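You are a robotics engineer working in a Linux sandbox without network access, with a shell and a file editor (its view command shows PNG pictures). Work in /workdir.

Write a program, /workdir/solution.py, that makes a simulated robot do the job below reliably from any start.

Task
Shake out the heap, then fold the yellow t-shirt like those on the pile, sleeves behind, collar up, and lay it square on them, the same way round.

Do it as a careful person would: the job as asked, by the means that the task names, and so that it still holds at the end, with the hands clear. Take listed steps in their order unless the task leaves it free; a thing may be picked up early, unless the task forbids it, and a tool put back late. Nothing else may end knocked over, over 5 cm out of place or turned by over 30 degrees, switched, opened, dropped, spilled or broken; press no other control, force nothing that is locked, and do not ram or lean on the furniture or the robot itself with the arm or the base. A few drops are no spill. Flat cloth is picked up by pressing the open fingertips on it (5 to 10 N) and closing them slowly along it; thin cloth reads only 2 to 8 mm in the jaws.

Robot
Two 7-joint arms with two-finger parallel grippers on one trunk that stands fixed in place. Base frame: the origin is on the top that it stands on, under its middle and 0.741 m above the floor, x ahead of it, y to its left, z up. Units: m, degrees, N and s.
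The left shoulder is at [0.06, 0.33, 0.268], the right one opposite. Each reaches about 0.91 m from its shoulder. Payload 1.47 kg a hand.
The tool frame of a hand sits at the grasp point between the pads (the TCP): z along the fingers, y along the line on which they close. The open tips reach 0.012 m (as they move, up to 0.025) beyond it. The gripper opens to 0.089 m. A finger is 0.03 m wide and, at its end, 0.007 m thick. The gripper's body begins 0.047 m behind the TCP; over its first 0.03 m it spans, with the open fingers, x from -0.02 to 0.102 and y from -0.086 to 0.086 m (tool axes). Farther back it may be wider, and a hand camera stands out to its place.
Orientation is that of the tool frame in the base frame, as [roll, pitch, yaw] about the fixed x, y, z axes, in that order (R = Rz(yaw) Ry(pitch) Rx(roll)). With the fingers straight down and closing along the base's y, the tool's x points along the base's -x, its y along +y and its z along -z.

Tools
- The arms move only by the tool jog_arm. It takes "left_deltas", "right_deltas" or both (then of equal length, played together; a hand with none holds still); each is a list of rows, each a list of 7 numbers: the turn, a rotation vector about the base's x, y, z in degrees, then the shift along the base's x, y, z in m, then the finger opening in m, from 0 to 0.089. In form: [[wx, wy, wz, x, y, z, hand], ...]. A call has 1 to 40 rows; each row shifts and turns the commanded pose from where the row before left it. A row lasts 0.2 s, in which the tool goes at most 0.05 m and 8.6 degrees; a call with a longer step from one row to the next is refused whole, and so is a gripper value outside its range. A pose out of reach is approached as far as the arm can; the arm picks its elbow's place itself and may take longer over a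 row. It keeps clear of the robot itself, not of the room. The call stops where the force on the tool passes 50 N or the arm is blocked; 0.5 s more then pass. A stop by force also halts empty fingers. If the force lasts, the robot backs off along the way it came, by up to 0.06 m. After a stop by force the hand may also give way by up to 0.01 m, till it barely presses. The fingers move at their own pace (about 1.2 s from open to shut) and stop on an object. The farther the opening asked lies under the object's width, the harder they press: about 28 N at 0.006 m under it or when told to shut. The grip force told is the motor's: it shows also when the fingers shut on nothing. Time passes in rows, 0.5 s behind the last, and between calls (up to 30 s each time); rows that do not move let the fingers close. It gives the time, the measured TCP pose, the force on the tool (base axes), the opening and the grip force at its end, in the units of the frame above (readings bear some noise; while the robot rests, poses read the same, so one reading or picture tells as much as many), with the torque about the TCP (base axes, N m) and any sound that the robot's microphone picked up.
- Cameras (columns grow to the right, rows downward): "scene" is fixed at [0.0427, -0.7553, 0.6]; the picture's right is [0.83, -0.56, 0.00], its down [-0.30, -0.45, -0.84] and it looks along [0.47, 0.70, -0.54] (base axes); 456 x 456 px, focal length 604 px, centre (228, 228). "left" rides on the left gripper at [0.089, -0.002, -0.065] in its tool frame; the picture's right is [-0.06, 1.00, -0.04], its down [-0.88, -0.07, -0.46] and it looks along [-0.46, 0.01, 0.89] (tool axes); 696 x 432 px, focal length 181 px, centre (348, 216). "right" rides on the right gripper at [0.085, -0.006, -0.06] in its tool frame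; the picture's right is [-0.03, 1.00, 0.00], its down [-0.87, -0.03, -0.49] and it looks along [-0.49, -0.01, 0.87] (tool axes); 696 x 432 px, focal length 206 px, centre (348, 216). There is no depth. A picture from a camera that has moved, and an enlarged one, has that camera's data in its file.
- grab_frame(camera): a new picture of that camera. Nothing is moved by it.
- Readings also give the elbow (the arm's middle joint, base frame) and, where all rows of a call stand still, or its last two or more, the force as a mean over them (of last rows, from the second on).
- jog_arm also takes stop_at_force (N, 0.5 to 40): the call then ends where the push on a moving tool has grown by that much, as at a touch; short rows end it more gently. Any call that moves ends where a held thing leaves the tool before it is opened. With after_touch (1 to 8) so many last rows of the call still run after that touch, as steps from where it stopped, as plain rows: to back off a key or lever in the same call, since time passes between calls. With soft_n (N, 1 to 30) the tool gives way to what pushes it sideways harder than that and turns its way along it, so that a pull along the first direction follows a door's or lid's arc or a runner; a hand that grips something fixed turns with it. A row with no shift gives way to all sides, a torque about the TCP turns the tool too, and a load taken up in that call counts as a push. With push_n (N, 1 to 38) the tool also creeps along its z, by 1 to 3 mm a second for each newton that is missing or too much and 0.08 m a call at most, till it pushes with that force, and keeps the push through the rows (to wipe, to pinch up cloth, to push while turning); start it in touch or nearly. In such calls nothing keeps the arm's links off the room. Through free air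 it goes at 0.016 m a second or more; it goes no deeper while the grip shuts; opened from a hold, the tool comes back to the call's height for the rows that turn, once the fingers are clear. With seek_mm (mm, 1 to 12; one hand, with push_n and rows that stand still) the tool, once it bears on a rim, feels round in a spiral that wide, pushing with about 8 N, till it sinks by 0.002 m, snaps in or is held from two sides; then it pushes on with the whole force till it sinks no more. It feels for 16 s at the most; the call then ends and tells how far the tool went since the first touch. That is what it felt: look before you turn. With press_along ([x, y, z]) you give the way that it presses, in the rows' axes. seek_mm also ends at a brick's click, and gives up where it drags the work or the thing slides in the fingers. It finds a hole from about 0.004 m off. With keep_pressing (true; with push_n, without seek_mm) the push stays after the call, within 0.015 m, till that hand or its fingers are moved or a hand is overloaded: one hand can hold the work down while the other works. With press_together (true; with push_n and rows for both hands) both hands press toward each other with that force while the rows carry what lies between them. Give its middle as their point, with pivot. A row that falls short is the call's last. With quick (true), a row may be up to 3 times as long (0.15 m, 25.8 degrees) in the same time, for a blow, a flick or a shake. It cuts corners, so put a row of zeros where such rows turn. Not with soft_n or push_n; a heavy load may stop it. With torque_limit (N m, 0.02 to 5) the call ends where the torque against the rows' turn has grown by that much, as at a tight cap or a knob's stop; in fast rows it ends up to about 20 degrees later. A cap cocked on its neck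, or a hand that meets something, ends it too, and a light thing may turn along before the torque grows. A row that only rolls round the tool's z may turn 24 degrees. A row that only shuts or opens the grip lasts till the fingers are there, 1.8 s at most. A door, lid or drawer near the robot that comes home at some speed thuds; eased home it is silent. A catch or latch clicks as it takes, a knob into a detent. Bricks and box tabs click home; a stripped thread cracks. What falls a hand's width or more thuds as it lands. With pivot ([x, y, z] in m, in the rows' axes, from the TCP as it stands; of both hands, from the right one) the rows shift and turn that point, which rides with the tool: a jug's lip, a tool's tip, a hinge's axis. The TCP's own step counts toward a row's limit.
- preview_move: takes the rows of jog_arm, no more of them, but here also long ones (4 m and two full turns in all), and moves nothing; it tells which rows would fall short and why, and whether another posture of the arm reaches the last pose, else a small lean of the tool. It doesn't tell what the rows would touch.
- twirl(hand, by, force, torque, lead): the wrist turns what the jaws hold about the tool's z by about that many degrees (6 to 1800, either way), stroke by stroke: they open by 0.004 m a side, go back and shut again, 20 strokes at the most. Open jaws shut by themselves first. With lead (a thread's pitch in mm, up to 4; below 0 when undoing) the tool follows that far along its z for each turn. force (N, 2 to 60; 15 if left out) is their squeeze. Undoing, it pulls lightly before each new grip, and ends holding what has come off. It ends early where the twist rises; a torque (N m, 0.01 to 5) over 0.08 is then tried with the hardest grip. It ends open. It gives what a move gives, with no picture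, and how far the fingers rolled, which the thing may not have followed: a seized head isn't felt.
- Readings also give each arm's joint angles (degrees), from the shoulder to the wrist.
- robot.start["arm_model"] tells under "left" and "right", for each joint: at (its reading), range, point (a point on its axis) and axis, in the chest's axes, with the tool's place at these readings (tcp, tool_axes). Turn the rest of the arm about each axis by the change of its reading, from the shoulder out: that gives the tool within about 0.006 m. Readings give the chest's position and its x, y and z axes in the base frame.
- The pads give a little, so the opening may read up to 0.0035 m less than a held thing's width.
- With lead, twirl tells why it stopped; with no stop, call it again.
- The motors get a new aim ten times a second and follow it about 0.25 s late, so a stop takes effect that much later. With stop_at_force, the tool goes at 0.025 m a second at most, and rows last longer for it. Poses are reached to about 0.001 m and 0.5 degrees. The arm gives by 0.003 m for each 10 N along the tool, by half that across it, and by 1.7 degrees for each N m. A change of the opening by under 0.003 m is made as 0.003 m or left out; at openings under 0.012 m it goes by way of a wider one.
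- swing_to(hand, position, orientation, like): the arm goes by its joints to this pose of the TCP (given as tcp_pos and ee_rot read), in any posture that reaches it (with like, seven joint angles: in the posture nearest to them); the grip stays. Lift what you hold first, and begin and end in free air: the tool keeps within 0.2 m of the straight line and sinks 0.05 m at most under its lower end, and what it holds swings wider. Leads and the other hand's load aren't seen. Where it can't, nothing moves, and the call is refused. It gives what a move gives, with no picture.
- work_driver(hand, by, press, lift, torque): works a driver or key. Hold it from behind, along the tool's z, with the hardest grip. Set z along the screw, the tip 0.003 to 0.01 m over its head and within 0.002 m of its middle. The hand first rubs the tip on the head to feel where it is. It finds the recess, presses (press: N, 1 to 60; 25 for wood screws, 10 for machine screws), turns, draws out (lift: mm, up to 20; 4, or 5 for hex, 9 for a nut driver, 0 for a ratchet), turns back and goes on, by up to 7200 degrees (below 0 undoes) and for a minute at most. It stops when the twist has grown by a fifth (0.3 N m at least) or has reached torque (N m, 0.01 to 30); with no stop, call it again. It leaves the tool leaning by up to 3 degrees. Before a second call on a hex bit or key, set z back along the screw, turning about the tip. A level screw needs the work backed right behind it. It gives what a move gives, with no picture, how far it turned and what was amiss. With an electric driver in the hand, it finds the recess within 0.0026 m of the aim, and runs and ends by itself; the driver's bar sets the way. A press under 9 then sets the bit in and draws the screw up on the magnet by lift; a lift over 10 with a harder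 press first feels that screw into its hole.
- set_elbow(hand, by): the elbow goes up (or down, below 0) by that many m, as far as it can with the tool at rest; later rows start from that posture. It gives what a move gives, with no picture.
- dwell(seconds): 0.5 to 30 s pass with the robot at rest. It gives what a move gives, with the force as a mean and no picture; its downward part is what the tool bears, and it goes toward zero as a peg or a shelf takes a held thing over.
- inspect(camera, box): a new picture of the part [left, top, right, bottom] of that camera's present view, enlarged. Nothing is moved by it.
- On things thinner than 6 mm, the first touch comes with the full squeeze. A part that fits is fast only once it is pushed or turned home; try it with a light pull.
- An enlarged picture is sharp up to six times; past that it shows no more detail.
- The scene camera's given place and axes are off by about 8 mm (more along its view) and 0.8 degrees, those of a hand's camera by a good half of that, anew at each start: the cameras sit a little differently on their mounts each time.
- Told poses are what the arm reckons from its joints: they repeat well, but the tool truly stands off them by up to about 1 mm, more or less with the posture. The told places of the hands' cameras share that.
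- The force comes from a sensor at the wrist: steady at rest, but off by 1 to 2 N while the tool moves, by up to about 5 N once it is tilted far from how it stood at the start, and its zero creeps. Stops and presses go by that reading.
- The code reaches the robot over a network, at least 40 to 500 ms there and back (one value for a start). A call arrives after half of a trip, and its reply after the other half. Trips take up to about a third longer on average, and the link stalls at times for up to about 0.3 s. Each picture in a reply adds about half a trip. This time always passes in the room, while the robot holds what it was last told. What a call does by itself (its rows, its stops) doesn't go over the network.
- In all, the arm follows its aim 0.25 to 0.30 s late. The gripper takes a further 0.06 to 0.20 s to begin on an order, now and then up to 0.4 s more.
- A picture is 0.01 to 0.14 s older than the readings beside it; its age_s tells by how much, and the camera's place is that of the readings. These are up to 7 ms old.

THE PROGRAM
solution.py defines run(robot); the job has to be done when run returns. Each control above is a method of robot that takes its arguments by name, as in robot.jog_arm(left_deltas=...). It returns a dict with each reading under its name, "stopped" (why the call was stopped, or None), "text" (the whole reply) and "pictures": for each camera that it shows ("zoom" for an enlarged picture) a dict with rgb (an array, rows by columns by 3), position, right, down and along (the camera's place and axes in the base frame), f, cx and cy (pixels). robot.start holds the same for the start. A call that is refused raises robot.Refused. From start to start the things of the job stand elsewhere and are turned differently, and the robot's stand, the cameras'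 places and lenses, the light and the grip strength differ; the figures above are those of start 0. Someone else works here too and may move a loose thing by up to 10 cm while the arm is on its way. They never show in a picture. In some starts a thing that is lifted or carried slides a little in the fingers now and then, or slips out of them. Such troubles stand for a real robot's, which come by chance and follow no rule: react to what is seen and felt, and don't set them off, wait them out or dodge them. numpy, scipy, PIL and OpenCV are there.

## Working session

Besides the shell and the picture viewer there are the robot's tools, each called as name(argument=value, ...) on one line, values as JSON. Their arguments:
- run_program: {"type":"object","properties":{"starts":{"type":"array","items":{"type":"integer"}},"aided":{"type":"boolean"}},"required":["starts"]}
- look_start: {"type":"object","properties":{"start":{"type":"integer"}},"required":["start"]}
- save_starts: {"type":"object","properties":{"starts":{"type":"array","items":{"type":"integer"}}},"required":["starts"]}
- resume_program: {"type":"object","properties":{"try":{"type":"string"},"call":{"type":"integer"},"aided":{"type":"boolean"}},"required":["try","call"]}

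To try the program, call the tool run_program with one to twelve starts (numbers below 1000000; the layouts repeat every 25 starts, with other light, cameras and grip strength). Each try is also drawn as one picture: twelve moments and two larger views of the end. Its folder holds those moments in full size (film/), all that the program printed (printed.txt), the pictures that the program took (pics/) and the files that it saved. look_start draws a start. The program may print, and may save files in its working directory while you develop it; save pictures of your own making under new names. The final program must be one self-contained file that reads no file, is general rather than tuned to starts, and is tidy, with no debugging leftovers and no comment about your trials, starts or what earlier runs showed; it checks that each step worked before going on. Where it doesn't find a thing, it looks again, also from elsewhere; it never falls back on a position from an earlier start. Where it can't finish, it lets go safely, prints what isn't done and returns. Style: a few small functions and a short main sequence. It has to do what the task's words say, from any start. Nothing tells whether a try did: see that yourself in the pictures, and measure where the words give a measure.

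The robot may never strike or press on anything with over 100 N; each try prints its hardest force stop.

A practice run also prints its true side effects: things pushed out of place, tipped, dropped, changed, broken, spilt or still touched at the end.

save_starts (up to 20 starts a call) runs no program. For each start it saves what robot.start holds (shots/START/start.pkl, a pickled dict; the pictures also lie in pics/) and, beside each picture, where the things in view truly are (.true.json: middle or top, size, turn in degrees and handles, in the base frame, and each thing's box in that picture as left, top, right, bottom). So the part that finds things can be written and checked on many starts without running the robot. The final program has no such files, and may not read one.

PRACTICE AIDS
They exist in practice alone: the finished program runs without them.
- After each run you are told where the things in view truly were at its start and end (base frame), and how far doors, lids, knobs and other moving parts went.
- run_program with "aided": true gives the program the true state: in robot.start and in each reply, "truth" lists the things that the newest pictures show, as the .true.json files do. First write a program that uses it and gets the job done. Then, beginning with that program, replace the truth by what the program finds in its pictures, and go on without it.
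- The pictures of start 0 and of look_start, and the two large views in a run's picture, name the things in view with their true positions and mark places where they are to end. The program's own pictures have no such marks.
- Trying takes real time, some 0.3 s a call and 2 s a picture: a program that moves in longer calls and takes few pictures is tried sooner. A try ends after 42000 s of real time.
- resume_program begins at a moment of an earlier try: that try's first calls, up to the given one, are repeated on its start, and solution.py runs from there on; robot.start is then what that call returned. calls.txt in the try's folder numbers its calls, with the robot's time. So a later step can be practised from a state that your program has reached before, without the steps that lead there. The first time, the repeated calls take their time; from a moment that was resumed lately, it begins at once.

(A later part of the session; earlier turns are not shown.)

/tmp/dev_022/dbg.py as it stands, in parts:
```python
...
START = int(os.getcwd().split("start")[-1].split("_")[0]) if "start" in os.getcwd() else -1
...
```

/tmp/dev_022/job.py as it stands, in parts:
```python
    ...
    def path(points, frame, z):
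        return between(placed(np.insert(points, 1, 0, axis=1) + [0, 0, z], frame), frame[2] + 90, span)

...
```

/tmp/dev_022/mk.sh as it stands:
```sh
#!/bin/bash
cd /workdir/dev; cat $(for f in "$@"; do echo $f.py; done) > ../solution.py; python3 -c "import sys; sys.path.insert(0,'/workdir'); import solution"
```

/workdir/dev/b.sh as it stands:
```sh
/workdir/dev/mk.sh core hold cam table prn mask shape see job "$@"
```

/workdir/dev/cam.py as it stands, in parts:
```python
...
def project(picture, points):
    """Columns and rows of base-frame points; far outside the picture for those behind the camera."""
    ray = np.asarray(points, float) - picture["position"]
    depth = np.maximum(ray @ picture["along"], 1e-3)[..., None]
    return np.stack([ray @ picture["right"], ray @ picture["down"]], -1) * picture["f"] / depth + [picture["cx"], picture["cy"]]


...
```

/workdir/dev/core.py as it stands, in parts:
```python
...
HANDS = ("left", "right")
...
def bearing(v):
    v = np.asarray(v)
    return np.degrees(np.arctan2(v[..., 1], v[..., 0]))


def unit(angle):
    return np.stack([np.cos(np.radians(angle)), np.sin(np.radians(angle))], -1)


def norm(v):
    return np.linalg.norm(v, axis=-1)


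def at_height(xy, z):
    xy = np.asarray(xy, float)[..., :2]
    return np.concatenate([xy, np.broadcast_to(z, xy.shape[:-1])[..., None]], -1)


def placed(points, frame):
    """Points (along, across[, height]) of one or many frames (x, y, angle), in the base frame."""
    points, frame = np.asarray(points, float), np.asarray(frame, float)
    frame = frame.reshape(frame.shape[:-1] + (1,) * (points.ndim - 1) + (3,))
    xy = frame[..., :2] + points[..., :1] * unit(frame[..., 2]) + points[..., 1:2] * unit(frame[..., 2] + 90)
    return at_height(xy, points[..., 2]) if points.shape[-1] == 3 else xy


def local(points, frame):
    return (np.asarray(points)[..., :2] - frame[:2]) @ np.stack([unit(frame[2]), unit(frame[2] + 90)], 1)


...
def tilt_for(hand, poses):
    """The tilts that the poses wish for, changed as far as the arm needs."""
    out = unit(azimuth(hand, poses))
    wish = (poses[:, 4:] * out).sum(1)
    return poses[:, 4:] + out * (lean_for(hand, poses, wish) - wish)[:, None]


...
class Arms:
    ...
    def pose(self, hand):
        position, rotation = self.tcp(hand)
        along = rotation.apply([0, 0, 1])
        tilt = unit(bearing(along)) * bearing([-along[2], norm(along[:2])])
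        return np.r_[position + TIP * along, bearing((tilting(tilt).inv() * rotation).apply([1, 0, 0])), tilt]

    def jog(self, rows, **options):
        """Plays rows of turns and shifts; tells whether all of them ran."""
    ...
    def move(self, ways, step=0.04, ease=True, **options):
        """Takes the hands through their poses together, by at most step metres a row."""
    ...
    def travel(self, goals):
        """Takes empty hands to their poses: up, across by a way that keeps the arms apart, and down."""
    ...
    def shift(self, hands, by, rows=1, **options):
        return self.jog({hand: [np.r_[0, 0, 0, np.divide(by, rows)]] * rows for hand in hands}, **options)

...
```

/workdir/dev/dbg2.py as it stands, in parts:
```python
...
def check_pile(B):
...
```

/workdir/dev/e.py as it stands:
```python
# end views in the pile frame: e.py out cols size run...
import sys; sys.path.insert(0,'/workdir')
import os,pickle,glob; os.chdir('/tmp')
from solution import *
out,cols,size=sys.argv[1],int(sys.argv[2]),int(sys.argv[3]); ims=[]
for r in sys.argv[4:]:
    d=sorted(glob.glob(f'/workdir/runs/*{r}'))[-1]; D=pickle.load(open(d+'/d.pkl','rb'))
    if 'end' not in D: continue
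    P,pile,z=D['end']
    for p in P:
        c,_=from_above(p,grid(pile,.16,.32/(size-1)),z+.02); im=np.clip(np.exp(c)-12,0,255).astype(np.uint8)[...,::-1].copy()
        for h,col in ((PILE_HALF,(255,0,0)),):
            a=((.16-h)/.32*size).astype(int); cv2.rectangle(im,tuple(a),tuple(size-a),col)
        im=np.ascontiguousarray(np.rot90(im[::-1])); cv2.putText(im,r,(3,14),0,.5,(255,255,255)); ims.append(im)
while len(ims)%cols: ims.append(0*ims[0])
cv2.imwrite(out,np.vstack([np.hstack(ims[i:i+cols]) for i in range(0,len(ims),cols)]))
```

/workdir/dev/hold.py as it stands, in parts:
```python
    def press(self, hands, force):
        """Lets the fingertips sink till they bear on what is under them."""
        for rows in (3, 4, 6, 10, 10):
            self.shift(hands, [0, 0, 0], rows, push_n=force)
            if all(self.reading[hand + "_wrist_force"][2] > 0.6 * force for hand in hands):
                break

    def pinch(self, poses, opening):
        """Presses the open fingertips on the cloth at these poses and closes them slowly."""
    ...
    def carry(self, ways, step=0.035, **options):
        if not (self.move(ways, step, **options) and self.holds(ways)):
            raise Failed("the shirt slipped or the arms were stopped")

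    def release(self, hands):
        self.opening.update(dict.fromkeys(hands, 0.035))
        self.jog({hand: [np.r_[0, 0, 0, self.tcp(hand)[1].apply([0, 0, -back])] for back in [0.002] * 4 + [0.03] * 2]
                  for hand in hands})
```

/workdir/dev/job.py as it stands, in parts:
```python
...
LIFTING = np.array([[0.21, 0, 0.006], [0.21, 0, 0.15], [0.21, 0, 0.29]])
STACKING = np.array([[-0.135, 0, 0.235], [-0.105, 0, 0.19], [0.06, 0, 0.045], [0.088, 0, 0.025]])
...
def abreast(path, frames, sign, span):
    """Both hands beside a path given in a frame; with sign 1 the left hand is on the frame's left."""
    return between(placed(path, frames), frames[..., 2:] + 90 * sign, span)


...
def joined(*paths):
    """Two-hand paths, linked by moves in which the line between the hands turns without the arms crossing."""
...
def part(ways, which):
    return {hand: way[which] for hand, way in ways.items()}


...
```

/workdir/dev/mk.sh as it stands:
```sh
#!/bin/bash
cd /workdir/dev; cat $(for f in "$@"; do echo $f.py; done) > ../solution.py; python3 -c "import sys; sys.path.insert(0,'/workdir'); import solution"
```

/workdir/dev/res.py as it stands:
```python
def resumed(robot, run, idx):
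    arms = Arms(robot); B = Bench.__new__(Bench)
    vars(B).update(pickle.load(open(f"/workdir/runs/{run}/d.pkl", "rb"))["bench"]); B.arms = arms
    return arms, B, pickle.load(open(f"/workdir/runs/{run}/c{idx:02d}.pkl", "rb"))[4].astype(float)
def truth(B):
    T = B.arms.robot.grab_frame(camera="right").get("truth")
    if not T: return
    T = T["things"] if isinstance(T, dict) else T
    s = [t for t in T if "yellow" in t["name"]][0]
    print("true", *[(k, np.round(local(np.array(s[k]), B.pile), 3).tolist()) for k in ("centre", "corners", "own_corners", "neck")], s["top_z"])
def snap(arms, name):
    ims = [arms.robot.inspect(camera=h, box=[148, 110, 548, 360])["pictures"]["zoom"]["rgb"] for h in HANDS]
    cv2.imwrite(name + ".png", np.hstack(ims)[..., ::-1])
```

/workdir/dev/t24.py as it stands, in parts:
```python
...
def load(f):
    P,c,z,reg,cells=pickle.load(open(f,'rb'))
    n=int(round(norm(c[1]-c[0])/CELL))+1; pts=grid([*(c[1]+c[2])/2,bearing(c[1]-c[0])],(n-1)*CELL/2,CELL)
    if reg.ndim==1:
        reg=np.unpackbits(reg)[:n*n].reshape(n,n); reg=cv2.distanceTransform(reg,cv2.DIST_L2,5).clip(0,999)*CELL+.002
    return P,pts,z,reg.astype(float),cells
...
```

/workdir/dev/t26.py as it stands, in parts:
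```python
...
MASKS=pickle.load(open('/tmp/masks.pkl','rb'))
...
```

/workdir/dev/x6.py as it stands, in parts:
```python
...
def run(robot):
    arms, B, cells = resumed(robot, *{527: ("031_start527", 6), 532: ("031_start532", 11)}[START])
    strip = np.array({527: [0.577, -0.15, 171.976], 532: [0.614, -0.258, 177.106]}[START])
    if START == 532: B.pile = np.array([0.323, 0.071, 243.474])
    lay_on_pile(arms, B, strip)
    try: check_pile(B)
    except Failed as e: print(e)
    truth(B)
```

View /tmp/a.png

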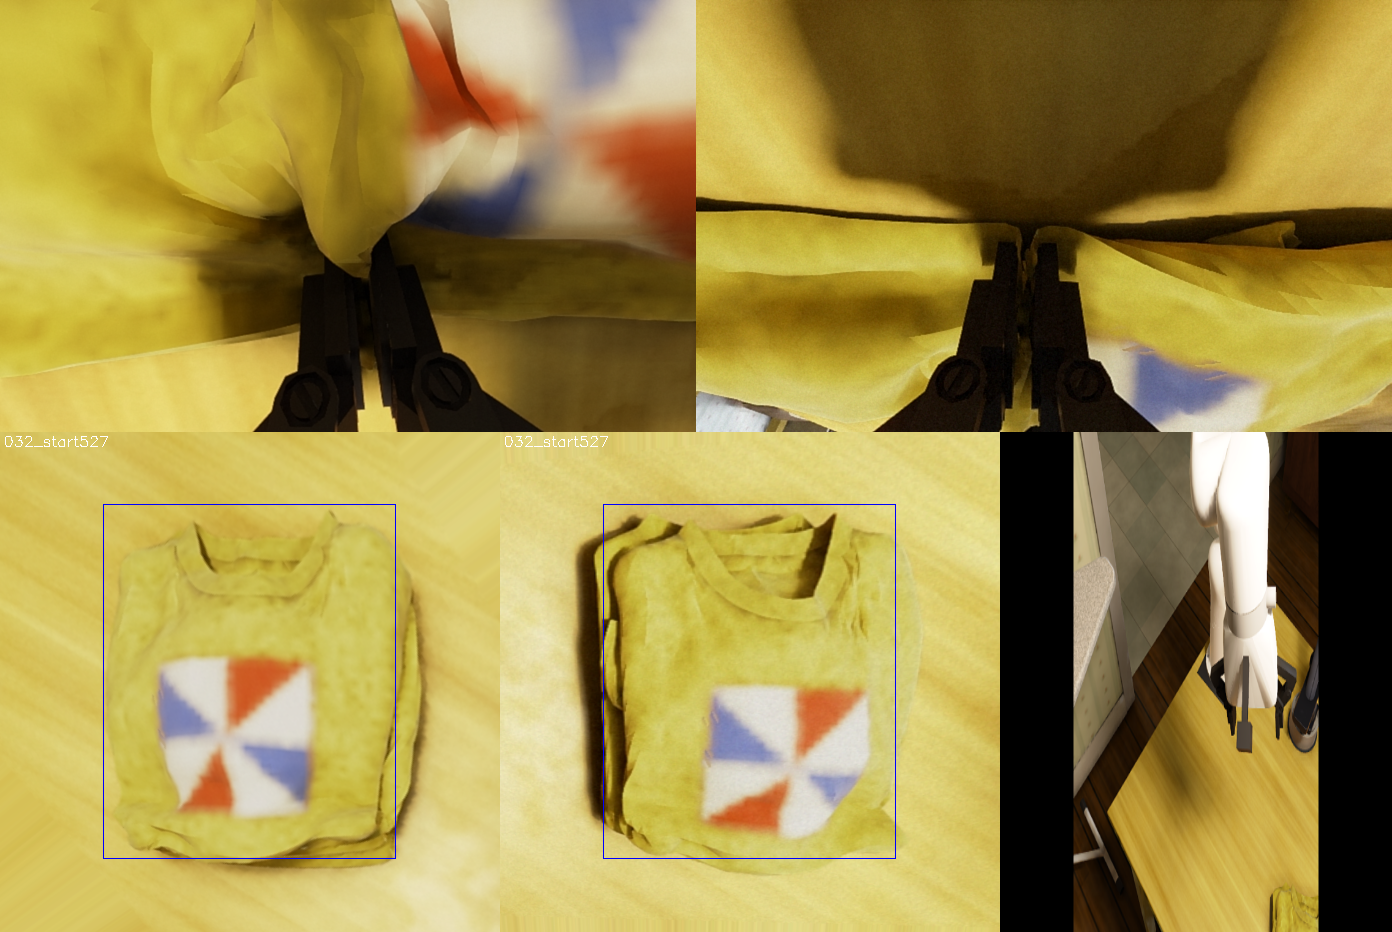

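View /workdir/runs/032_start527/film.png

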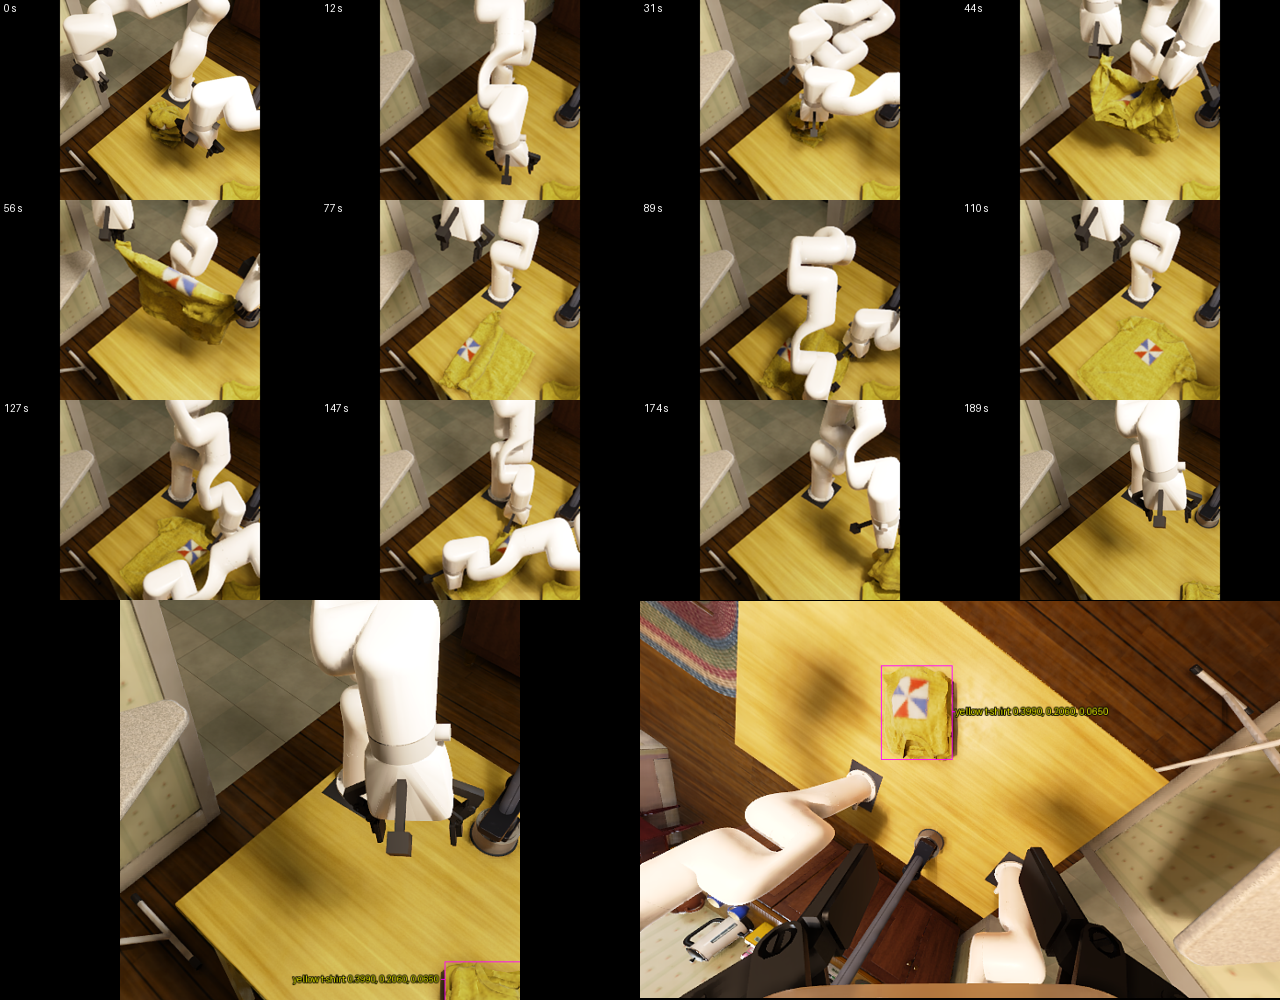

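```bash
cd /workdir; python3 - <<'E'
import cv2,numpy as np,glob
ims=[]
for r in ['031_start526','031_start528','031_start529','031_start530','031_start532','029_start500','029_start503']:
    fs=sorted(glob.glob(f'runs/{r}/film/*'))
    for f in fs[-2:]:
        im=cv2.imread(f); h,w=im.shape[:2]; im=cv2.resize(im[:,(w-h)//2:(w+h)//2],(380,380)); cv2.putText(im,r[-3:]+f[-9:-4],(3,14),0,.5,(255,255,255)); ims.append(im)
ims.append(0*ims[0])
cv2.imwrite('/tmp/a.png',np.vstack([np.hstack(ims[i:i+5]) for i in (0,5,10)]))
E
```

```text
(no output)
```

View /tmp/a.png

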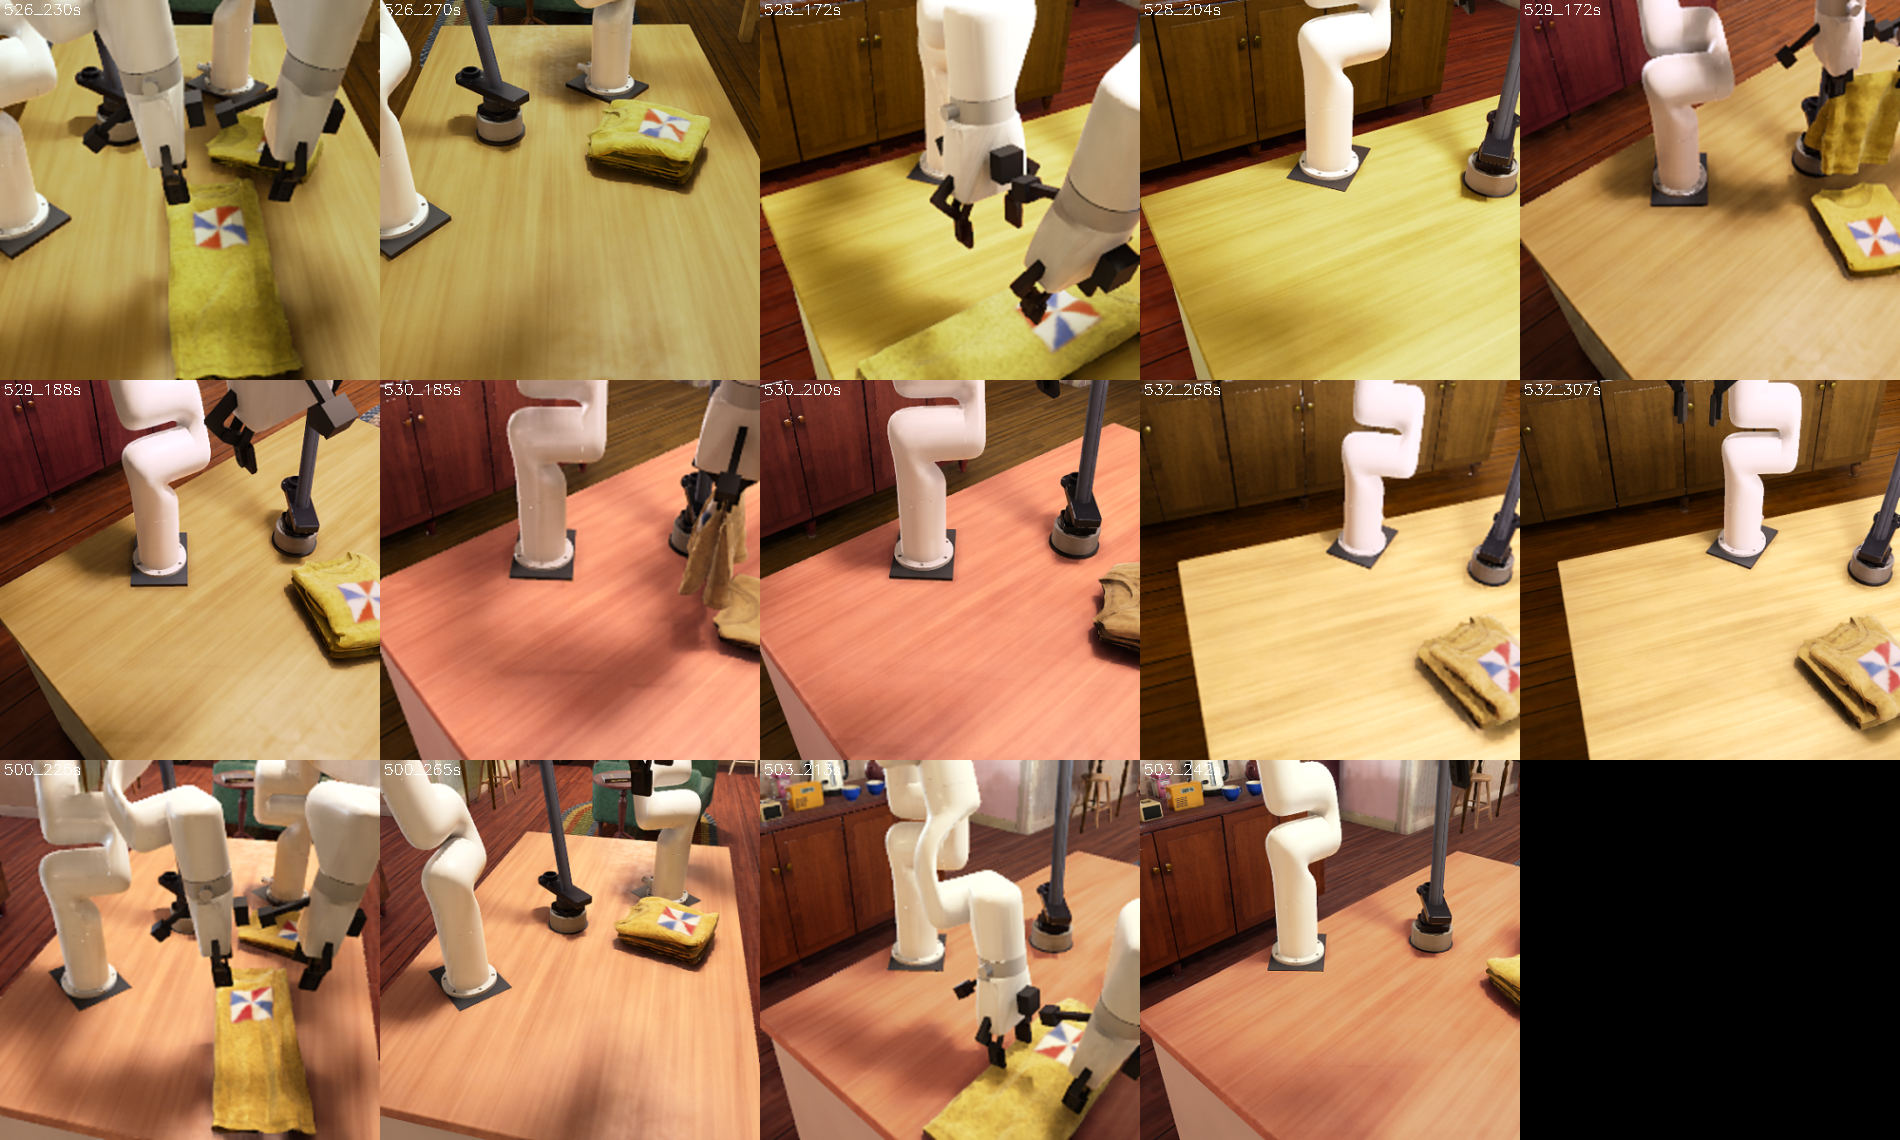

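```bash
cd /workdir; cat >> dev/res.py <<'E'
import json
def params():
    q = json.load(open("/workdir/dev/queue.json")); json.dump(q[1:], open("/workdir/dev/queue.json", "w")); print(q[0]); return q[0]
SHOTS = []
def scene(arms, point, radius=0.19):
    p = arms.robot.grab_frame(camera="scene")["pictures"]["scene"] if not SHOTS else scene.p
    scene.p = p
    c = project(p, point); r = min(radius * p["f"] / norm(np.subtract(point, p["position"])), 227); c = np.clip(c, r, 455 - r)
    SHOTS.append(arms.robot.inspect(camera="scene", box=[int(v) for v in (*(c - r), *(c + r))])["pictures"]["zoom"]["rgb"])
    cv2.imwrite("side.png", np.hstack([cv2.resize(s, (380, 380)) for s in SHOTS])[..., ::-1])
E
cat > dev/x6.py <<'E'
def run(robot):
    P = dict(span=0.134, lean=10, out=False, force=7, opening=0.07, at=0.21, full=True, path=STACKING.tolist(), pitch=25, rate=0.005, taut=0, shots=0, step=0.03)
    P.update(params())
    arms, B, cells = resumed(robot, *{527: ("031_start527", 6), 532: ("031_start532", 11), 526: ("031_start526", 0)}[START])
    strip = np.array({527: [0.577, -0.15, 171.976], 532: [0.614, -0.258, 177.106], 526: [0.561, -0.341, 132.409]}[START])
    if START == 532: B.pile = np.array([0.323, 0.071, 243.474])
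    pile = B.pile + [0, 0, 180]
    paths = joined(abreast(LIFTING + [P["at"] - 0.21, 0, B.z], strip, -1, P["span"] + np.array([0, 1, 1]) * P["taut"]), abreast(np.array(P["path"]) + [0, 0, B.pile_z], pile, 1, P["span"] + P["taut"]))
    line = bearing(paths["left"] - paths["right"])
    left = np.c_[paths["left"], line + 180 * (not P["out"]), -P["lean"] * unit(line)]
    ways = {"left": left, "right": np.c_[paths["right"], line + 180, tilt_for("left", left) + 2 * P["lean"] * unit(line)]}
    for way in ways.values():
        way[-2:, 4:] -= P["pitch"] * unit(pile[2])
    poses = {hand: way[0] + [0, 0, 0.005, 0, 0, 0] for hand, way in ways.items()}
    arms.opening.update(dict.fromkeys(poses, P["opening"]))
    arms.travel(poses)
    arms.move({hand: pose + [0, 0, 0.003, 0, 0, 0] for hand, pose in poses.items()})
    arms.press(poses, P["force"])
    arms.opening.update(dict.fromkeys(poses, 0.0))
    widths = np.r_[np.arange(P["opening"] - P["rate"], 0.012, -P["rate"]), 0, 0]
    arms.jog(dict.fromkeys(poses, [[0, 0, 0.3 * (-1) ** k, 0, 0, 0, w] for k, w in enumerate(widths)]), push_n=P["force"])
    print([(arms.reading[h + "_width"], arms.reading[h + "_wrist_force"], arms.reading[h + "_gripper_force"]) for h in HANDS], norm(arms.pose("left")[:2] - arms.pose("right")[:2]))
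    snap(arms, "pinch")
    arms.carry(part(ways, np.s_[1:3]), 0.03)
    scene(arms, placed([0.21, 0, 0.2], strip), 0.15)
    if not P["full"]: return
    arms.carry(part(ways, np.s_[3:8]), 0.03)
    arms.shift(HANDS, [0, 0, 0], 3)
    if P["shots"]:
        for k in range(8, len(line)):
            arms.carry(part(ways, np.s_[k:k + 1]), P["step"]); scene(arms, at_height(B.pile, 0.12), 0.16)
    else:
        arms.carry(part(ways, np.s_[8:]), P["step"])
    arms.release(HANDS)
    try: check_pile(B)
    except Failed as e: print(e)
    scene(arms, at_height(B.pile, 0.05), 0.15)
    truth(B)
E
echo '[{"out":true,"lean":0,"span":0.128},{"lean":3,"span":0.162},{}]' > dev/queue.json
dev/b.sh dbg dbg2 res x6
```

```text
(no output)
```

resume_program(try="031_start527", call=120, aided=true)

```text
start 527: the program ran to its end; ended at 190 s after 29 calls; force stops 0; side effects: none; picture: runs/033_start527/film.png
truly, at the start (base frame, m): yellow t-shirt middle [0.257, -0.275, 0.031], its own corners (two of the hem, then the upper outer ends) [[0.229, -0.201, 0.001], [0.258, -0.268, 0.001], [0.178, -0.352, 0.0], [0.314, -0.2, 0.0]], the middle of its top edge [0.261, -0.362, 0.005], 21% lying open; folded t-shirt middle [0.385, 0.188, 0.031], turned 115.0 degrees; folded t-shirt middle [0.384, 0.2, 0.009], turned 113.0 degrees
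truly, at the end (base frame, m): yellow t-shirt middle [0.401, 0.199, 0.066], its own corners (two of the hem, then the upper outer ends) [[0.371, 0.162, 0.052], [0.317, 0.214, 0.045], [0.392, 0.151, 0.064], [0.351, 0.196, 0.082]], the middle of its top edge [0.298, 0.149, 0.043], 26% lying open
{'out': True, 'lean': 0, 'span': 0.128}
[(0.0044, [0.5, -1.7, 5.5], 22.6), (0.0044, [0.1, 1.2, 3.4], 28.1)] 0.12562999015347626
STOP t=179.5 None ['right hand out of reach, approached as far as the arm can: row 6 (row 6: the arm is stretched; short by 0.01 m and 0.0 degrees)']
end t=188 ([0.002, 0.0], 1.5) [-0.12  -0.101] [0.114 0.099] pile [3.87000e-01 1.91000e-01 2.04759e+02] -0.0009 0.0368
true ('centre', [-0.016, -0.001]) ('corners', [[0.095, -0.068], [0.081, 0.087], [-0.106, 0.086], [-0.11, -0.075]]) ('own_corners', [[0.027, 0.02], [0.054, -0.05], [0.012, 0.039], [0.03, -0.019]]) ('neck', [0.098, 0.001]) 0.105
```

resume_program(try="031_start527", call=120, aided=true)

```text
start 527: the program ran to its end; ended at 189 s after 27 calls; force stops 0; side effects: none; picture: runs/034_start527/film.png
truly, at the start (base frame, m): yellow t-shirt middle [0.257, -0.275, 0.031], its own corners (two of the hem, then the upper outer ends) [[0.229, -0.201, 0.001], [0.258, -0.268, 0.001], [0.178, -0.352, 0.0], [0.314, -0.2, 0.0]], the middle of its top edge [0.261, -0.362, 0.005], 21% lying open; folded t-shirt middle [0.385, 0.188, 0.031], turned 115.0 degrees; folded t-shirt middle [0.384, 0.2, 0.009], turned 113.0 degrees
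truly, at the end (base frame, m): yellow t-shirt middle [0.388, 0.201, 0.065], its own corners (two of the hem, then the upper outer ends) [[0.355, 0.131, 0.043], [0.327, 0.207, 0.043], [0.34, 0.178, 0.074], [0.337, 0.179, 0.083]], the middle of its top edge [0.29, 0.148, 0.044], 28% lying open
{'lean': 3, 'span': 0.162}
[(0.0044, [0.0, -0.3, 6.3], 22.4), (0.0044, [0.1, 0.3, 6.4], 18.3)] 0.15943418774423707
STOP t=178.8 None ['right hand out of reach, approached as far as the arm can: row 6 (row 6: the arm is stretched; short by 0.009 m and 0.0 degrees)']
end t=187 ([0.002, -0.008], 1.9) [-0.122 -0.117] [0.116 0.108] pile [3.87000e-01 1.91000e-01 2.04759e+02] -0.0009 0.0368
true ('centre', [-0.005, -0.009]) ('corners', [[0.095, -0.102], [0.071, 0.093], [-0.105, 0.072], [-0.099, -0.085]]) ('own_corners', [[0.054, 0.041], [0.048, -0.04], [0.048, -0.008], [0.05, -0.01]]) ('neck', [0.106, -0.001]) 0.102
```

resume_program(try="031_start527", call=120, aided=true)

```text
start 527: the program ran to its end; ended at 191 s after 29 calls; force stops 0; side effects: none; picture: runs/035_start527/film.png
truly, at the start (base frame, m): yellow t-shirt middle [0.257, -0.275, 0.031], its own corners (two of the hem, then the upper outer ends) [[0.229, -0.201, 0.001], [0.258, -0.268, 0.001], [0.178, -0.352, 0.0], [0.314, -0.2, 0.0]], the middle of its top edge [0.261, -0.362, 0.005], 21% lying open; folded t-shirt middle [0.385, 0.188, 0.031], turned 115.0 degrees; folded t-shirt middle [0.384, 0.2, 0.009], turned 113.0 degrees
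truly, at the end (base frame, m): yellow t-shirt middle [0.394, 0.201, 0.065], its own corners (two of the hem, then the upper outer ends) [[0.363, 0.142, 0.043], [0.315, 0.232, 0.045], [0.349, 0.166, 0.059], [0.34, 0.194, 0.077]], the middle of its top edge [0.294, 0.148, 0.043], 28% lying open
{}
[(0.0044, [0.0, -0.8, 6.0], 26.0), (0.0047, [0.4, 0.0, 4.6], 28.1)] 0.1285736971801563
STOP t=181.6 None ['right hand out of reach, approached as far as the arm can: row 6 (row 6: the arm is stretched; short by 0.019 m and 0.0 degrees)']
end t=188 ([0.002, -0.004], 1.3) [-0.123 -0.113] [0.113 0.106] pile [3.87000e-01 1.91000e-01 2.04759e+02] -0.0009 0.0368
true ('centre', [-0.011, -0.006]) ('corners', [[0.097, -0.093], [0.08, 0.094], [-0.103, 0.076], [-0.102, -0.081]]) ('own_corners', [[0.042, 0.035], [0.048, -0.067], [0.045, 0.007], [0.041, -0.022]]) ('neck', [0.102, 0.0]) 0.104
```

```bash
cd /workdir; cat > dev/s.py <<'E'
# sheet: per run: pinch views, side shots, end view
import sys,cv2,numpy as np,glob,os
H=int(sys.argv[1]); rows=[]
for r in sys.argv[3:]:
    d=sorted(glob.glob(f'/workdir/runs/{r}*'))[-1]; ims=[]
    for k in sys.argv[2]:
        if k=='e':
            if os.system(f'python3 /workdir/dev/e.py /tmp/b.png 2 {H} {d.split("/")[-1]} 2>/dev/null'): continue
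        f={'p':d+'/pinch.png','s':d+'/side.png','e':'/tmp/b.png'}[k]
        if not os.path.exists(f): continue
        im=cv2.imread(f)
        if k=='p': im=np.hstack([im[:,132:564],im[:,828:1260]])
        ims.append(cv2.resize(im,(im.shape[1]*H//im.shape[0],H),interpolation=cv2.INTER_AREA))
    rows.append(np.hstack(ims))
W=max(r.shape[1] for r in rows)
cv2.imwrite('/tmp/a.png',np.vstack([np.pad(r,((0,0),(0,W-r.shape[1]),(0,0))) for r in rows]))
E
python3 dev/s.py 310 pse 033 034 035
```

```text
(no output)
```

View /tmp/a.png

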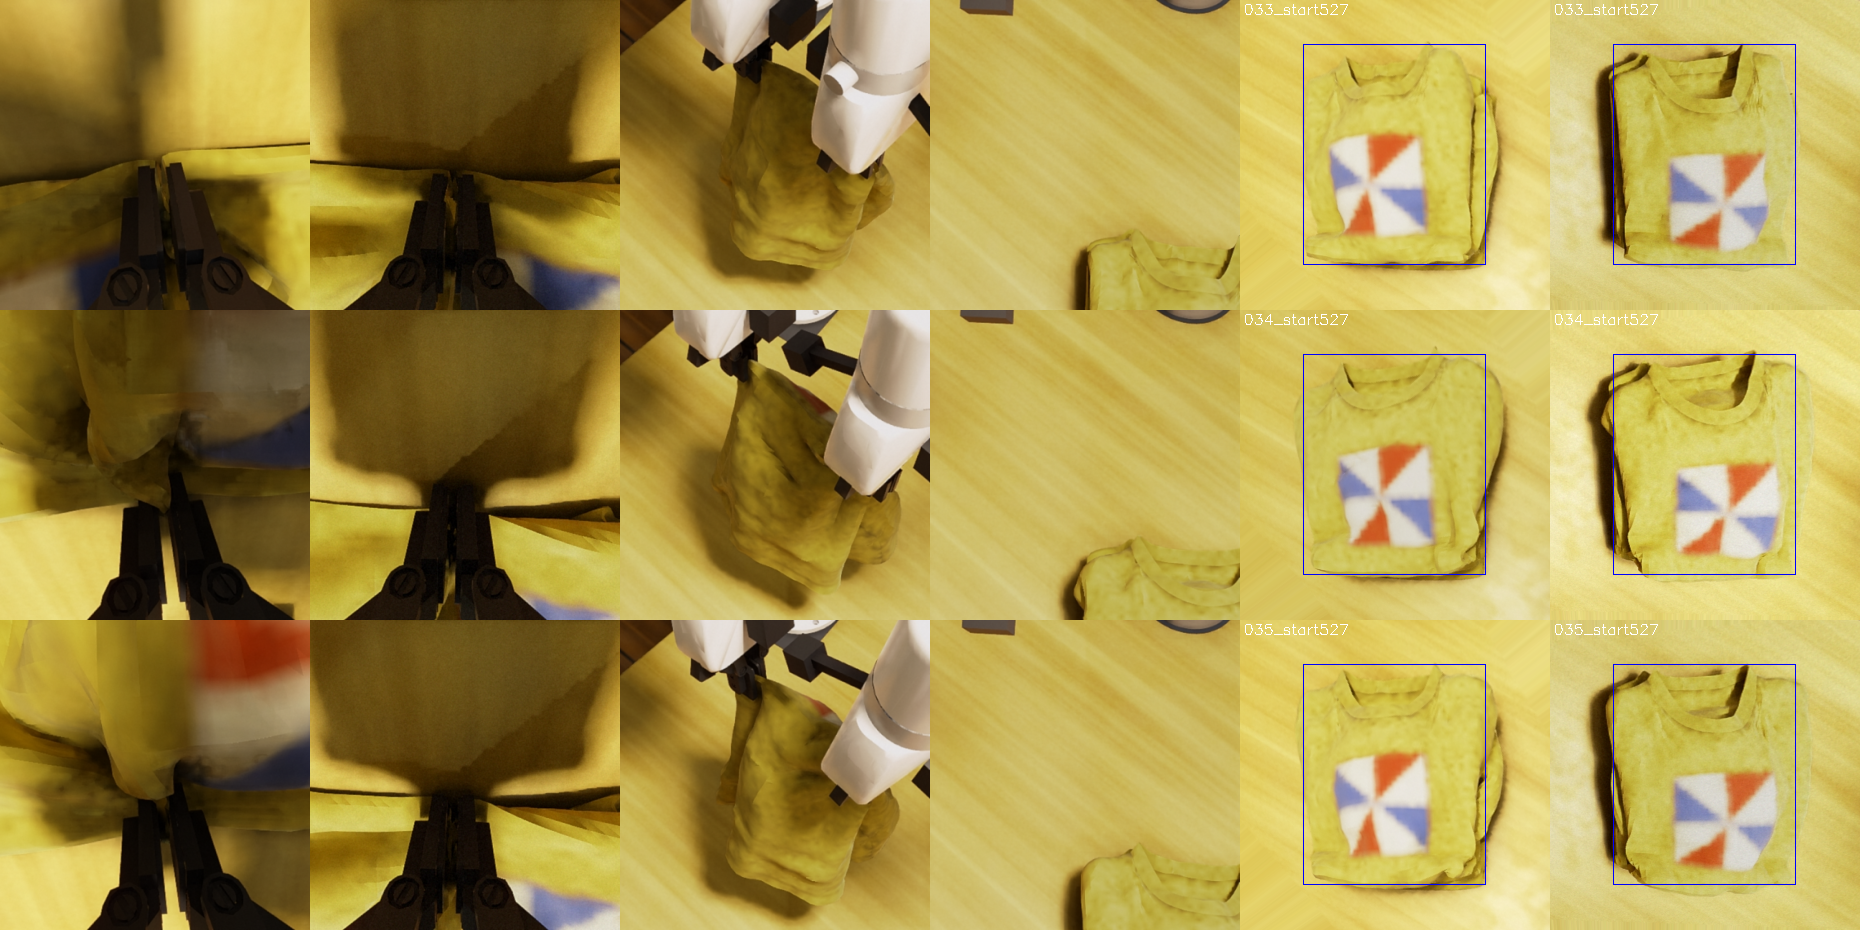

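```bash
cd /workdir; echo '[{"force":2.5,"full":false},{"force":14,"full":false}]' > dev/queue.json; sed -i 's/    snap(arms, "pinch")/    snap(arms, "pinch")\n    if not P["full"]: return/' dev/x6.py; dev/b.sh dbg dbg2 res x6
```

```text
(no output)
```

resume_program(try="031_start527", call=120)

```text
start 527: the program ran to its end; ended at 170 s after 10 calls; force stops 0; side effects: child tee is still touched; picture: runs/036_start527/film.png
truly, at the start (base frame, m): yellow t-shirt middle [0.257, -0.275, 0.031], its own corners (two of the hem, then the upper outer ends) [[0.229, -0.201, 0.001], [0.258, -0.268, 0.001], [0.178, -0.352, 0.0], [0.314, -0.2, 0.0]], the middle of its top edge [0.261, -0.362, 0.005], 21% lying open; folded t-shirt middle [0.385, 0.188, 0.031], turned 115.0 degrees; folded t-shirt middle [0.384, 0.2, 0.009], turned 113.0 degrees
truly, at the end (base frame, m): yellow t-shirt middle [0.352, -0.124, 0.013], its own corners (two of the hem, then the upper outer ends) [[0.539, -0.168, 0.005], [0.531, -0.137, 0.001], [0.285, -0.175, 0.003], [0.265, -0.091, 0.016]], the middle of its top edge [0.186, -0.097, 0.001], 40% lying open; folded t-shirt middle [0.385, 0.188, 0.031], turned 115.0 degrees; folded t-shirt middle [0.384, 0.2, 0.009], turned 113.0 degrees
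{'force': 2.5, 'full': False}
[(0.0044, [0.0, -0.7, 2.2], 19.9), (0.0047, [0.3, 0.5, 2.5], 27.8)] 0.1310883495593011
```

resume_program(try="031_start527", call=120)

```text
start 527: the program ran to its end; ended at 165 s after 8 calls; force stops 0; side effects: child tee is still touched; picture: runs/037_start527/film.png
truly, at the start (base frame, m): yellow t-shirt middle [0.257, -0.275, 0.031], its own corners (two of the hem, then the upper outer ends) [[0.229, -0.201, 0.001], [0.258, -0.268, 0.001], [0.178, -0.352, 0.0], [0.314, -0.2, 0.0]], the middle of its top edge [0.261, -0.362, 0.005], 21% lying open; folded t-shirt middle [0.385, 0.188, 0.031], turned 115.0 degrees; folded t-shirt middle [0.384, 0.2, 0.009], turned 113.0 degrees
truly, at the end (base frame, m): yellow t-shirt middle [0.355, -0.125, 0.013], its own corners (two of the hem, then the upper outer ends) [[0.542, -0.172, 0.004], [0.532, -0.14, 0.001], [0.287, -0.176, 0.003], [0.268, -0.091, 0.016]], the middle of its top edge [0.19, -0.097, 0.001], 39% lying open; folded t-shirt middle [0.385, 0.188, 0.031], turned 115.0 degrees; folded t-shirt middle [0.384, 0.2, 0.009], turned 113.0 degrees
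{'force': 14, 'full': False}
[(0.0044, [0.0, 0.7, 15.5], 21.7), (0.004, [1.9, 1.4, 6.1], 18.5)] 0.12460261671215664
```

```bash
cd /workdir; python3 - <<'E'
import cv2,numpy as np
cv2.imwrite('/tmp/a.png',np.vstack([cv2.imread(f'runs/{r}_start527/pinch.png') for r in ('036','037')]))
E
grep -o "^jog 1[0-9]* {'push_n.*" runs/03[67]*/log.txt | cut -c1-80; grep -h "^jog" runs/035_start527/log.txt | sed 's/\[[-0-9]*, [-0-9]*, [-0-9]*, [-0-9]*, [-0-9]*, [-0-9]*, [-0-9]*\]//g' | cut -c1-250 | tail -7
```

```text
runs/036_start527/log.txt:jog 10 {'push_n': 2.5} 30s t=166.5 ('l', [0.379, -0.05
runs/036_start527/log.txt:jog 13 {'push_n': 2.5} 38s t=169.8 ('l', [0.379, -0.05
runs/037_start527/log.txt:jog 13 {'push_n': 14} 65s t=164.5 ('l', [0.381, -0.061
jog 13 {'push_n': 7} 60s t=167.1 ('l', [0.38, -0.058, 0.004, -98.156, -0.943, -10.068], [0.0, -0.8, 6.0], 0.0044, ) ('r', [0.362, -0.185, 0.003, -98.109, 1.48, 9.688], [0.4, 0.0, 4.6], 0.0047, )
jog 12 {} 54s t=171.4 ('l', [0.377, -0.053, 0.283, -97.626, -1.621, -9.872], [0.1, -0.3, -0.4], 0.0044, ) ('r', [0.358, -0.188, 0.287, -97.566, 0.898, 9.767], [0.2, 0.2, -0.5], 0.0047, )
jog 12 {} 41s t=174.9 ('l', [0.235, 0.196, 0.272, -65.209, 4.145, -9.211], [0.1, -0.6, -0.5], 0.0044, ) ('r', [0.292, 0.073, 0.272, -65.609, -4.163, 9.422], [0.4, -0.2, -0.1], 0.0047, )
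jog 3 {} 15s t=176.1 ('l', [0.236, 0.196, 0.272, -65.3, 4.22, -9.176], [0.1, -0.6, -0.5], 0.0044, ) ('r', [0.292, 0.074, 0.272, -65.609, -4.163, 9.422], [0.2, 0.0, -0.1], 0.0047, )
jog 13 {} 72s t=179.6 ('l', [0.439, 0.289, 0.061, -65.164, -18.348, -19.528], [-0.5, -0.5, 0.1], 0.0044, ) ('r', [0.495, 0.167, 0.062, -64.864, -20.049, 6.031], [0.2, 0.5, 0.3], 0.0047, )
jog 6 {} 32s t=181.6 ('l', [0.46, 0.311, 0.123, -65.164, -18.348, -19.528], [0.0, -0.8, -0.1], 0.0352, ) ('r', [0.512, 0.161, 0.109, -64.802, -19.837, 5.995], [0.3, -0.1, 0.4], 0.0348, )
jog 6 {'quick': True} 3s t=183.8 ('l', [0.386, 0.411, 0.45, -25.087, -0.057, -15.367], [0.0, -0.7, -0.3], 0.0887, ) ('r', [0.386, -0.028, 0.449, 24.653, 0.304, 14.822], [0.0, -0.1, 0.3], 0.0883, )
```

View /tmp/a.png

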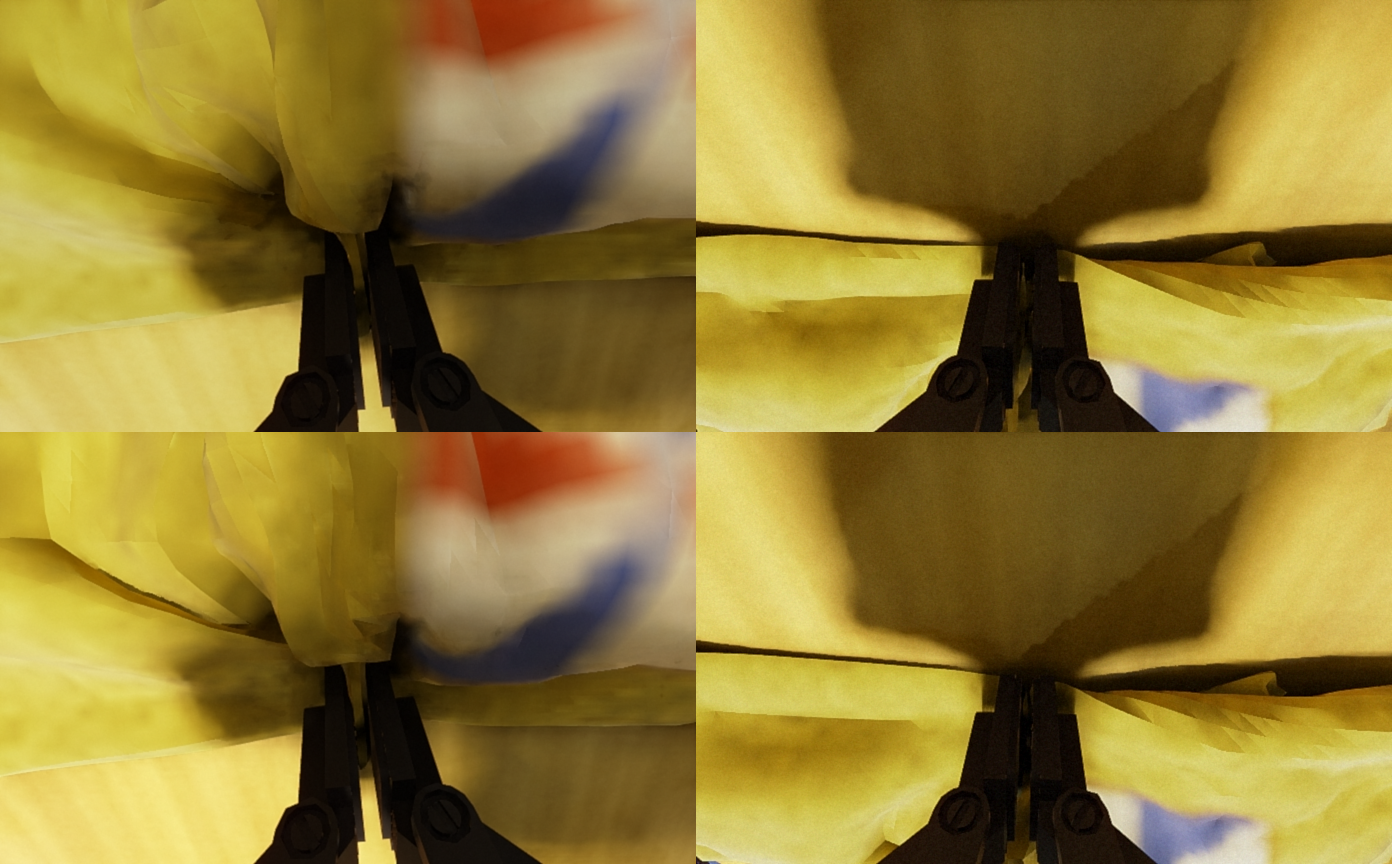

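```bash
cd /workdir/dev; cat t26.py | head -12; python3 - <<'E'
from t26 import *
import collections
for k,v in sorted(MASKS.items()):
    if not k.startswith('027'): continue
    T=v['T']; c=np.array(T['own_corners']); 
    if T['lies_open']>0.85: F=np.r_[c[:2,:2].mean(0),bearing(np.array(T['neck'])[:2]-c[:2,:2].mean(0))]
    elif k[-1] in '012': continue
    print(k,T['lies_open'],np.round(local(c,F),3).tolist(),c[:,2],T['top_z'],T['centre'][2])
E
```

```text
from t24 import *
TB=pickle.load(open('/workdir/dev/tables.pkl','rb'))
def old(name):
    S=pickle.load(open(f'/tmp/set/{name}.pkl','rb')); F,h=TB[name[:7]]
    M=MASKS[name]['cells']
    c,r=cv2.minEnclosingCircle(M.astype(np.float32)); pts=grid([*c,F[2]],r+.06,CELL)
    ins=np.min([-off_box(local(pts,F),h), off_robot(pts), off_box(local(pts, S['pile']),PILE_HALF)], 0)
    return [S['P'][k] if name[:3] in ('011','012') else S['P'][k,'tight'] for k in HANDS],pts,S['z']+.004,ins,M
MASKS=pickle.load(open('/tmp/masks.pkl','rb'))
def case(a):
    if ':' not in a: return old(a)
    r,k=a.split(':'); return load(sorted(glob.glob(sorted(glob.glob(f'/workdir/runs/*{r}'))[-1]+'/c[0-9]*.pkl'))[int(k)])
027_300_s2 0.91 [[-0.005, 0.156], [0.005, -0.156], [0.336, -0.21], [0.278, 0.171]] [0.002 0.012 0.002 0.003] 0.028 0.003
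027_300_s3 0.9 [[-0.002, 0.153], [0.002, -0.153], [0.288, -0.181], [0.287, 0.151]] [0.004 0.02  0.007 0.004] 0.028 0.004
027_300_s4 0.71 [[-0.019, 0.038], [-0.004, -0.142], [0.286, -0.18], [0.305, -0.015]] [0.005 0.016 0.007 0.005] 0.027 0.006
027_300_s5 0.5 [[-0.014, 0.035], [-0.004, -0.04], [0.318, 0.036], [0.303, -0.016]] [0.004 0.003 0.01  0.005] 0.029 0.007
027_328_s2 0.93 [[-0.003, 0.156], [0.003, -0.156], [0.322, -0.219], [0.285, 0.182]] [0.    0.003 0.005 0.007] 0.026 0.003
027_328_s3 0.93 [[0.001, 0.156], [-0.001, -0.156], [0.3, -0.194], [0.277, 0.183]] [0.    0.003 0.008 0.006] 0.028 0.004
027_328_s4 0.69 [[-0.021, 0.03], [-0.004, -0.136], [0.295, -0.192], [0.294, -0.047]] [0.004 0.004 0.007 0.005] 0.028 0.005
027_328_s5 0.48 [[-0.015, 0.037], [-0.005, -0.037], [0.314, 0.007], [0.284, 0.028]] [0.002 0.002 0.011 0.012] 0.034 0.009
027_366_s2 0.92 [[-0.002, 0.156], [0.002, -0.156], [0.302, -0.16], [0.293, 0.189]] [0.001 0.003 0.011 0.005] 0.03 0.004
027_366_s3 0.92 [[-0.004, 0.156], [0.004, -0.156], [0.302, -0.167], [0.286, 0.181]] [0.    0.003 0.009 0.   ] 0.031 0.004
027_366_s4 0.67 [[-0.011, 0.032], [0.006, -0.14], [0.301, -0.164], [0.309, -0.058]] [ 0.     0.004  0.008 -0.001] 0.031 0.006
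027_366_s5 0.47 [[-0.001, 0.033], [0.012, -0.011], [0.332, 0.026], [0.312, 0.034]] [0.    0.    0.012 0.008] 0.034 0.01
027_394_s2 0.93 [[0.0, 0.156], [-0.0, -0.156], [0.299, -0.174], [0.302, 0.201]] [0.005 0.005 0.002 0.007] 0.029 0.001
027_394_s3 0.93 [[-0.002, 0.153], [0.002, -0.153], [0.321, -0.196], [0.29, 0.195]] [0.003 0.015 0.005 0.005] 0.032 0.001
027_394_s4 0.69 [[0.002, 0.037], [0.004, -0.138], [0.315, -0.195], [0.306, -0.021]] [-0.002  0.01   0.005  0.006] 0.03 0.005
027_394_s5 0.5 [[0.003, 0.042], [0.021, -0.051], [0.34, 0.001], [0.303, -0.026]] [-0.003 -0.003  0.016  0.006] 0.031 0.007
027_402_s2 0.92 [[-0.003, 0.155], [0.003, -0.155], [0.297, -0.167], [0.288, 0.171]] [0.008 0.001 0.006 0.007] 0.035 0.004
027_402_s3 0.94 [[-0.002, 0.154], [0.002, -0.154], [0.3, -0.172], [0.289, 0.18]] [0.007 0.01  0.006 0.005] 0.032 0.004
027_402_s4 0.68 [[-0.003, 0.033], [0.009, -0.138], [0.3, -0.173], [0.308, -0.054]] [0.001 0.01  0.006 0.009] 0.03 0.007
027_402_s5 0.48 [[0.012, 0.037], [0.003, -0.035], [0.335, 0.021], [0.315, 0.02]] [0.001 0.001 0.015 0.005] 0.034 0.01
027_431_s2 0.92 [[0.001, 0.156], [-0.001, -0.156], [0.338, -0.183], [0.297, 0.179]] [0.    0.008 0.    0.006] 0.044 -0.002
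027_431_s3 0.94 [[-0.001, 0.158], [0.002, -0.158], [0.303, -0.177], [0.301, 0.173]] [-0.006  0.005 -0.001  0.002] 0.031 -0.003
027_431_s4 0.67 [[-0.01, 0.013], [0.003, -0.14], [0.301, -0.177], [0.311, -0.063]] [-0.006  0.005  0.    -0.001] 0.026 -0.001
027_431_s5 0.44 [[0.005, 0.012], [0.016, -0.016], [0.347, -0.06], [0.311, -0.022]] [-0.007 -0.002 -0.001 -0.001] 0.026 0.003
```

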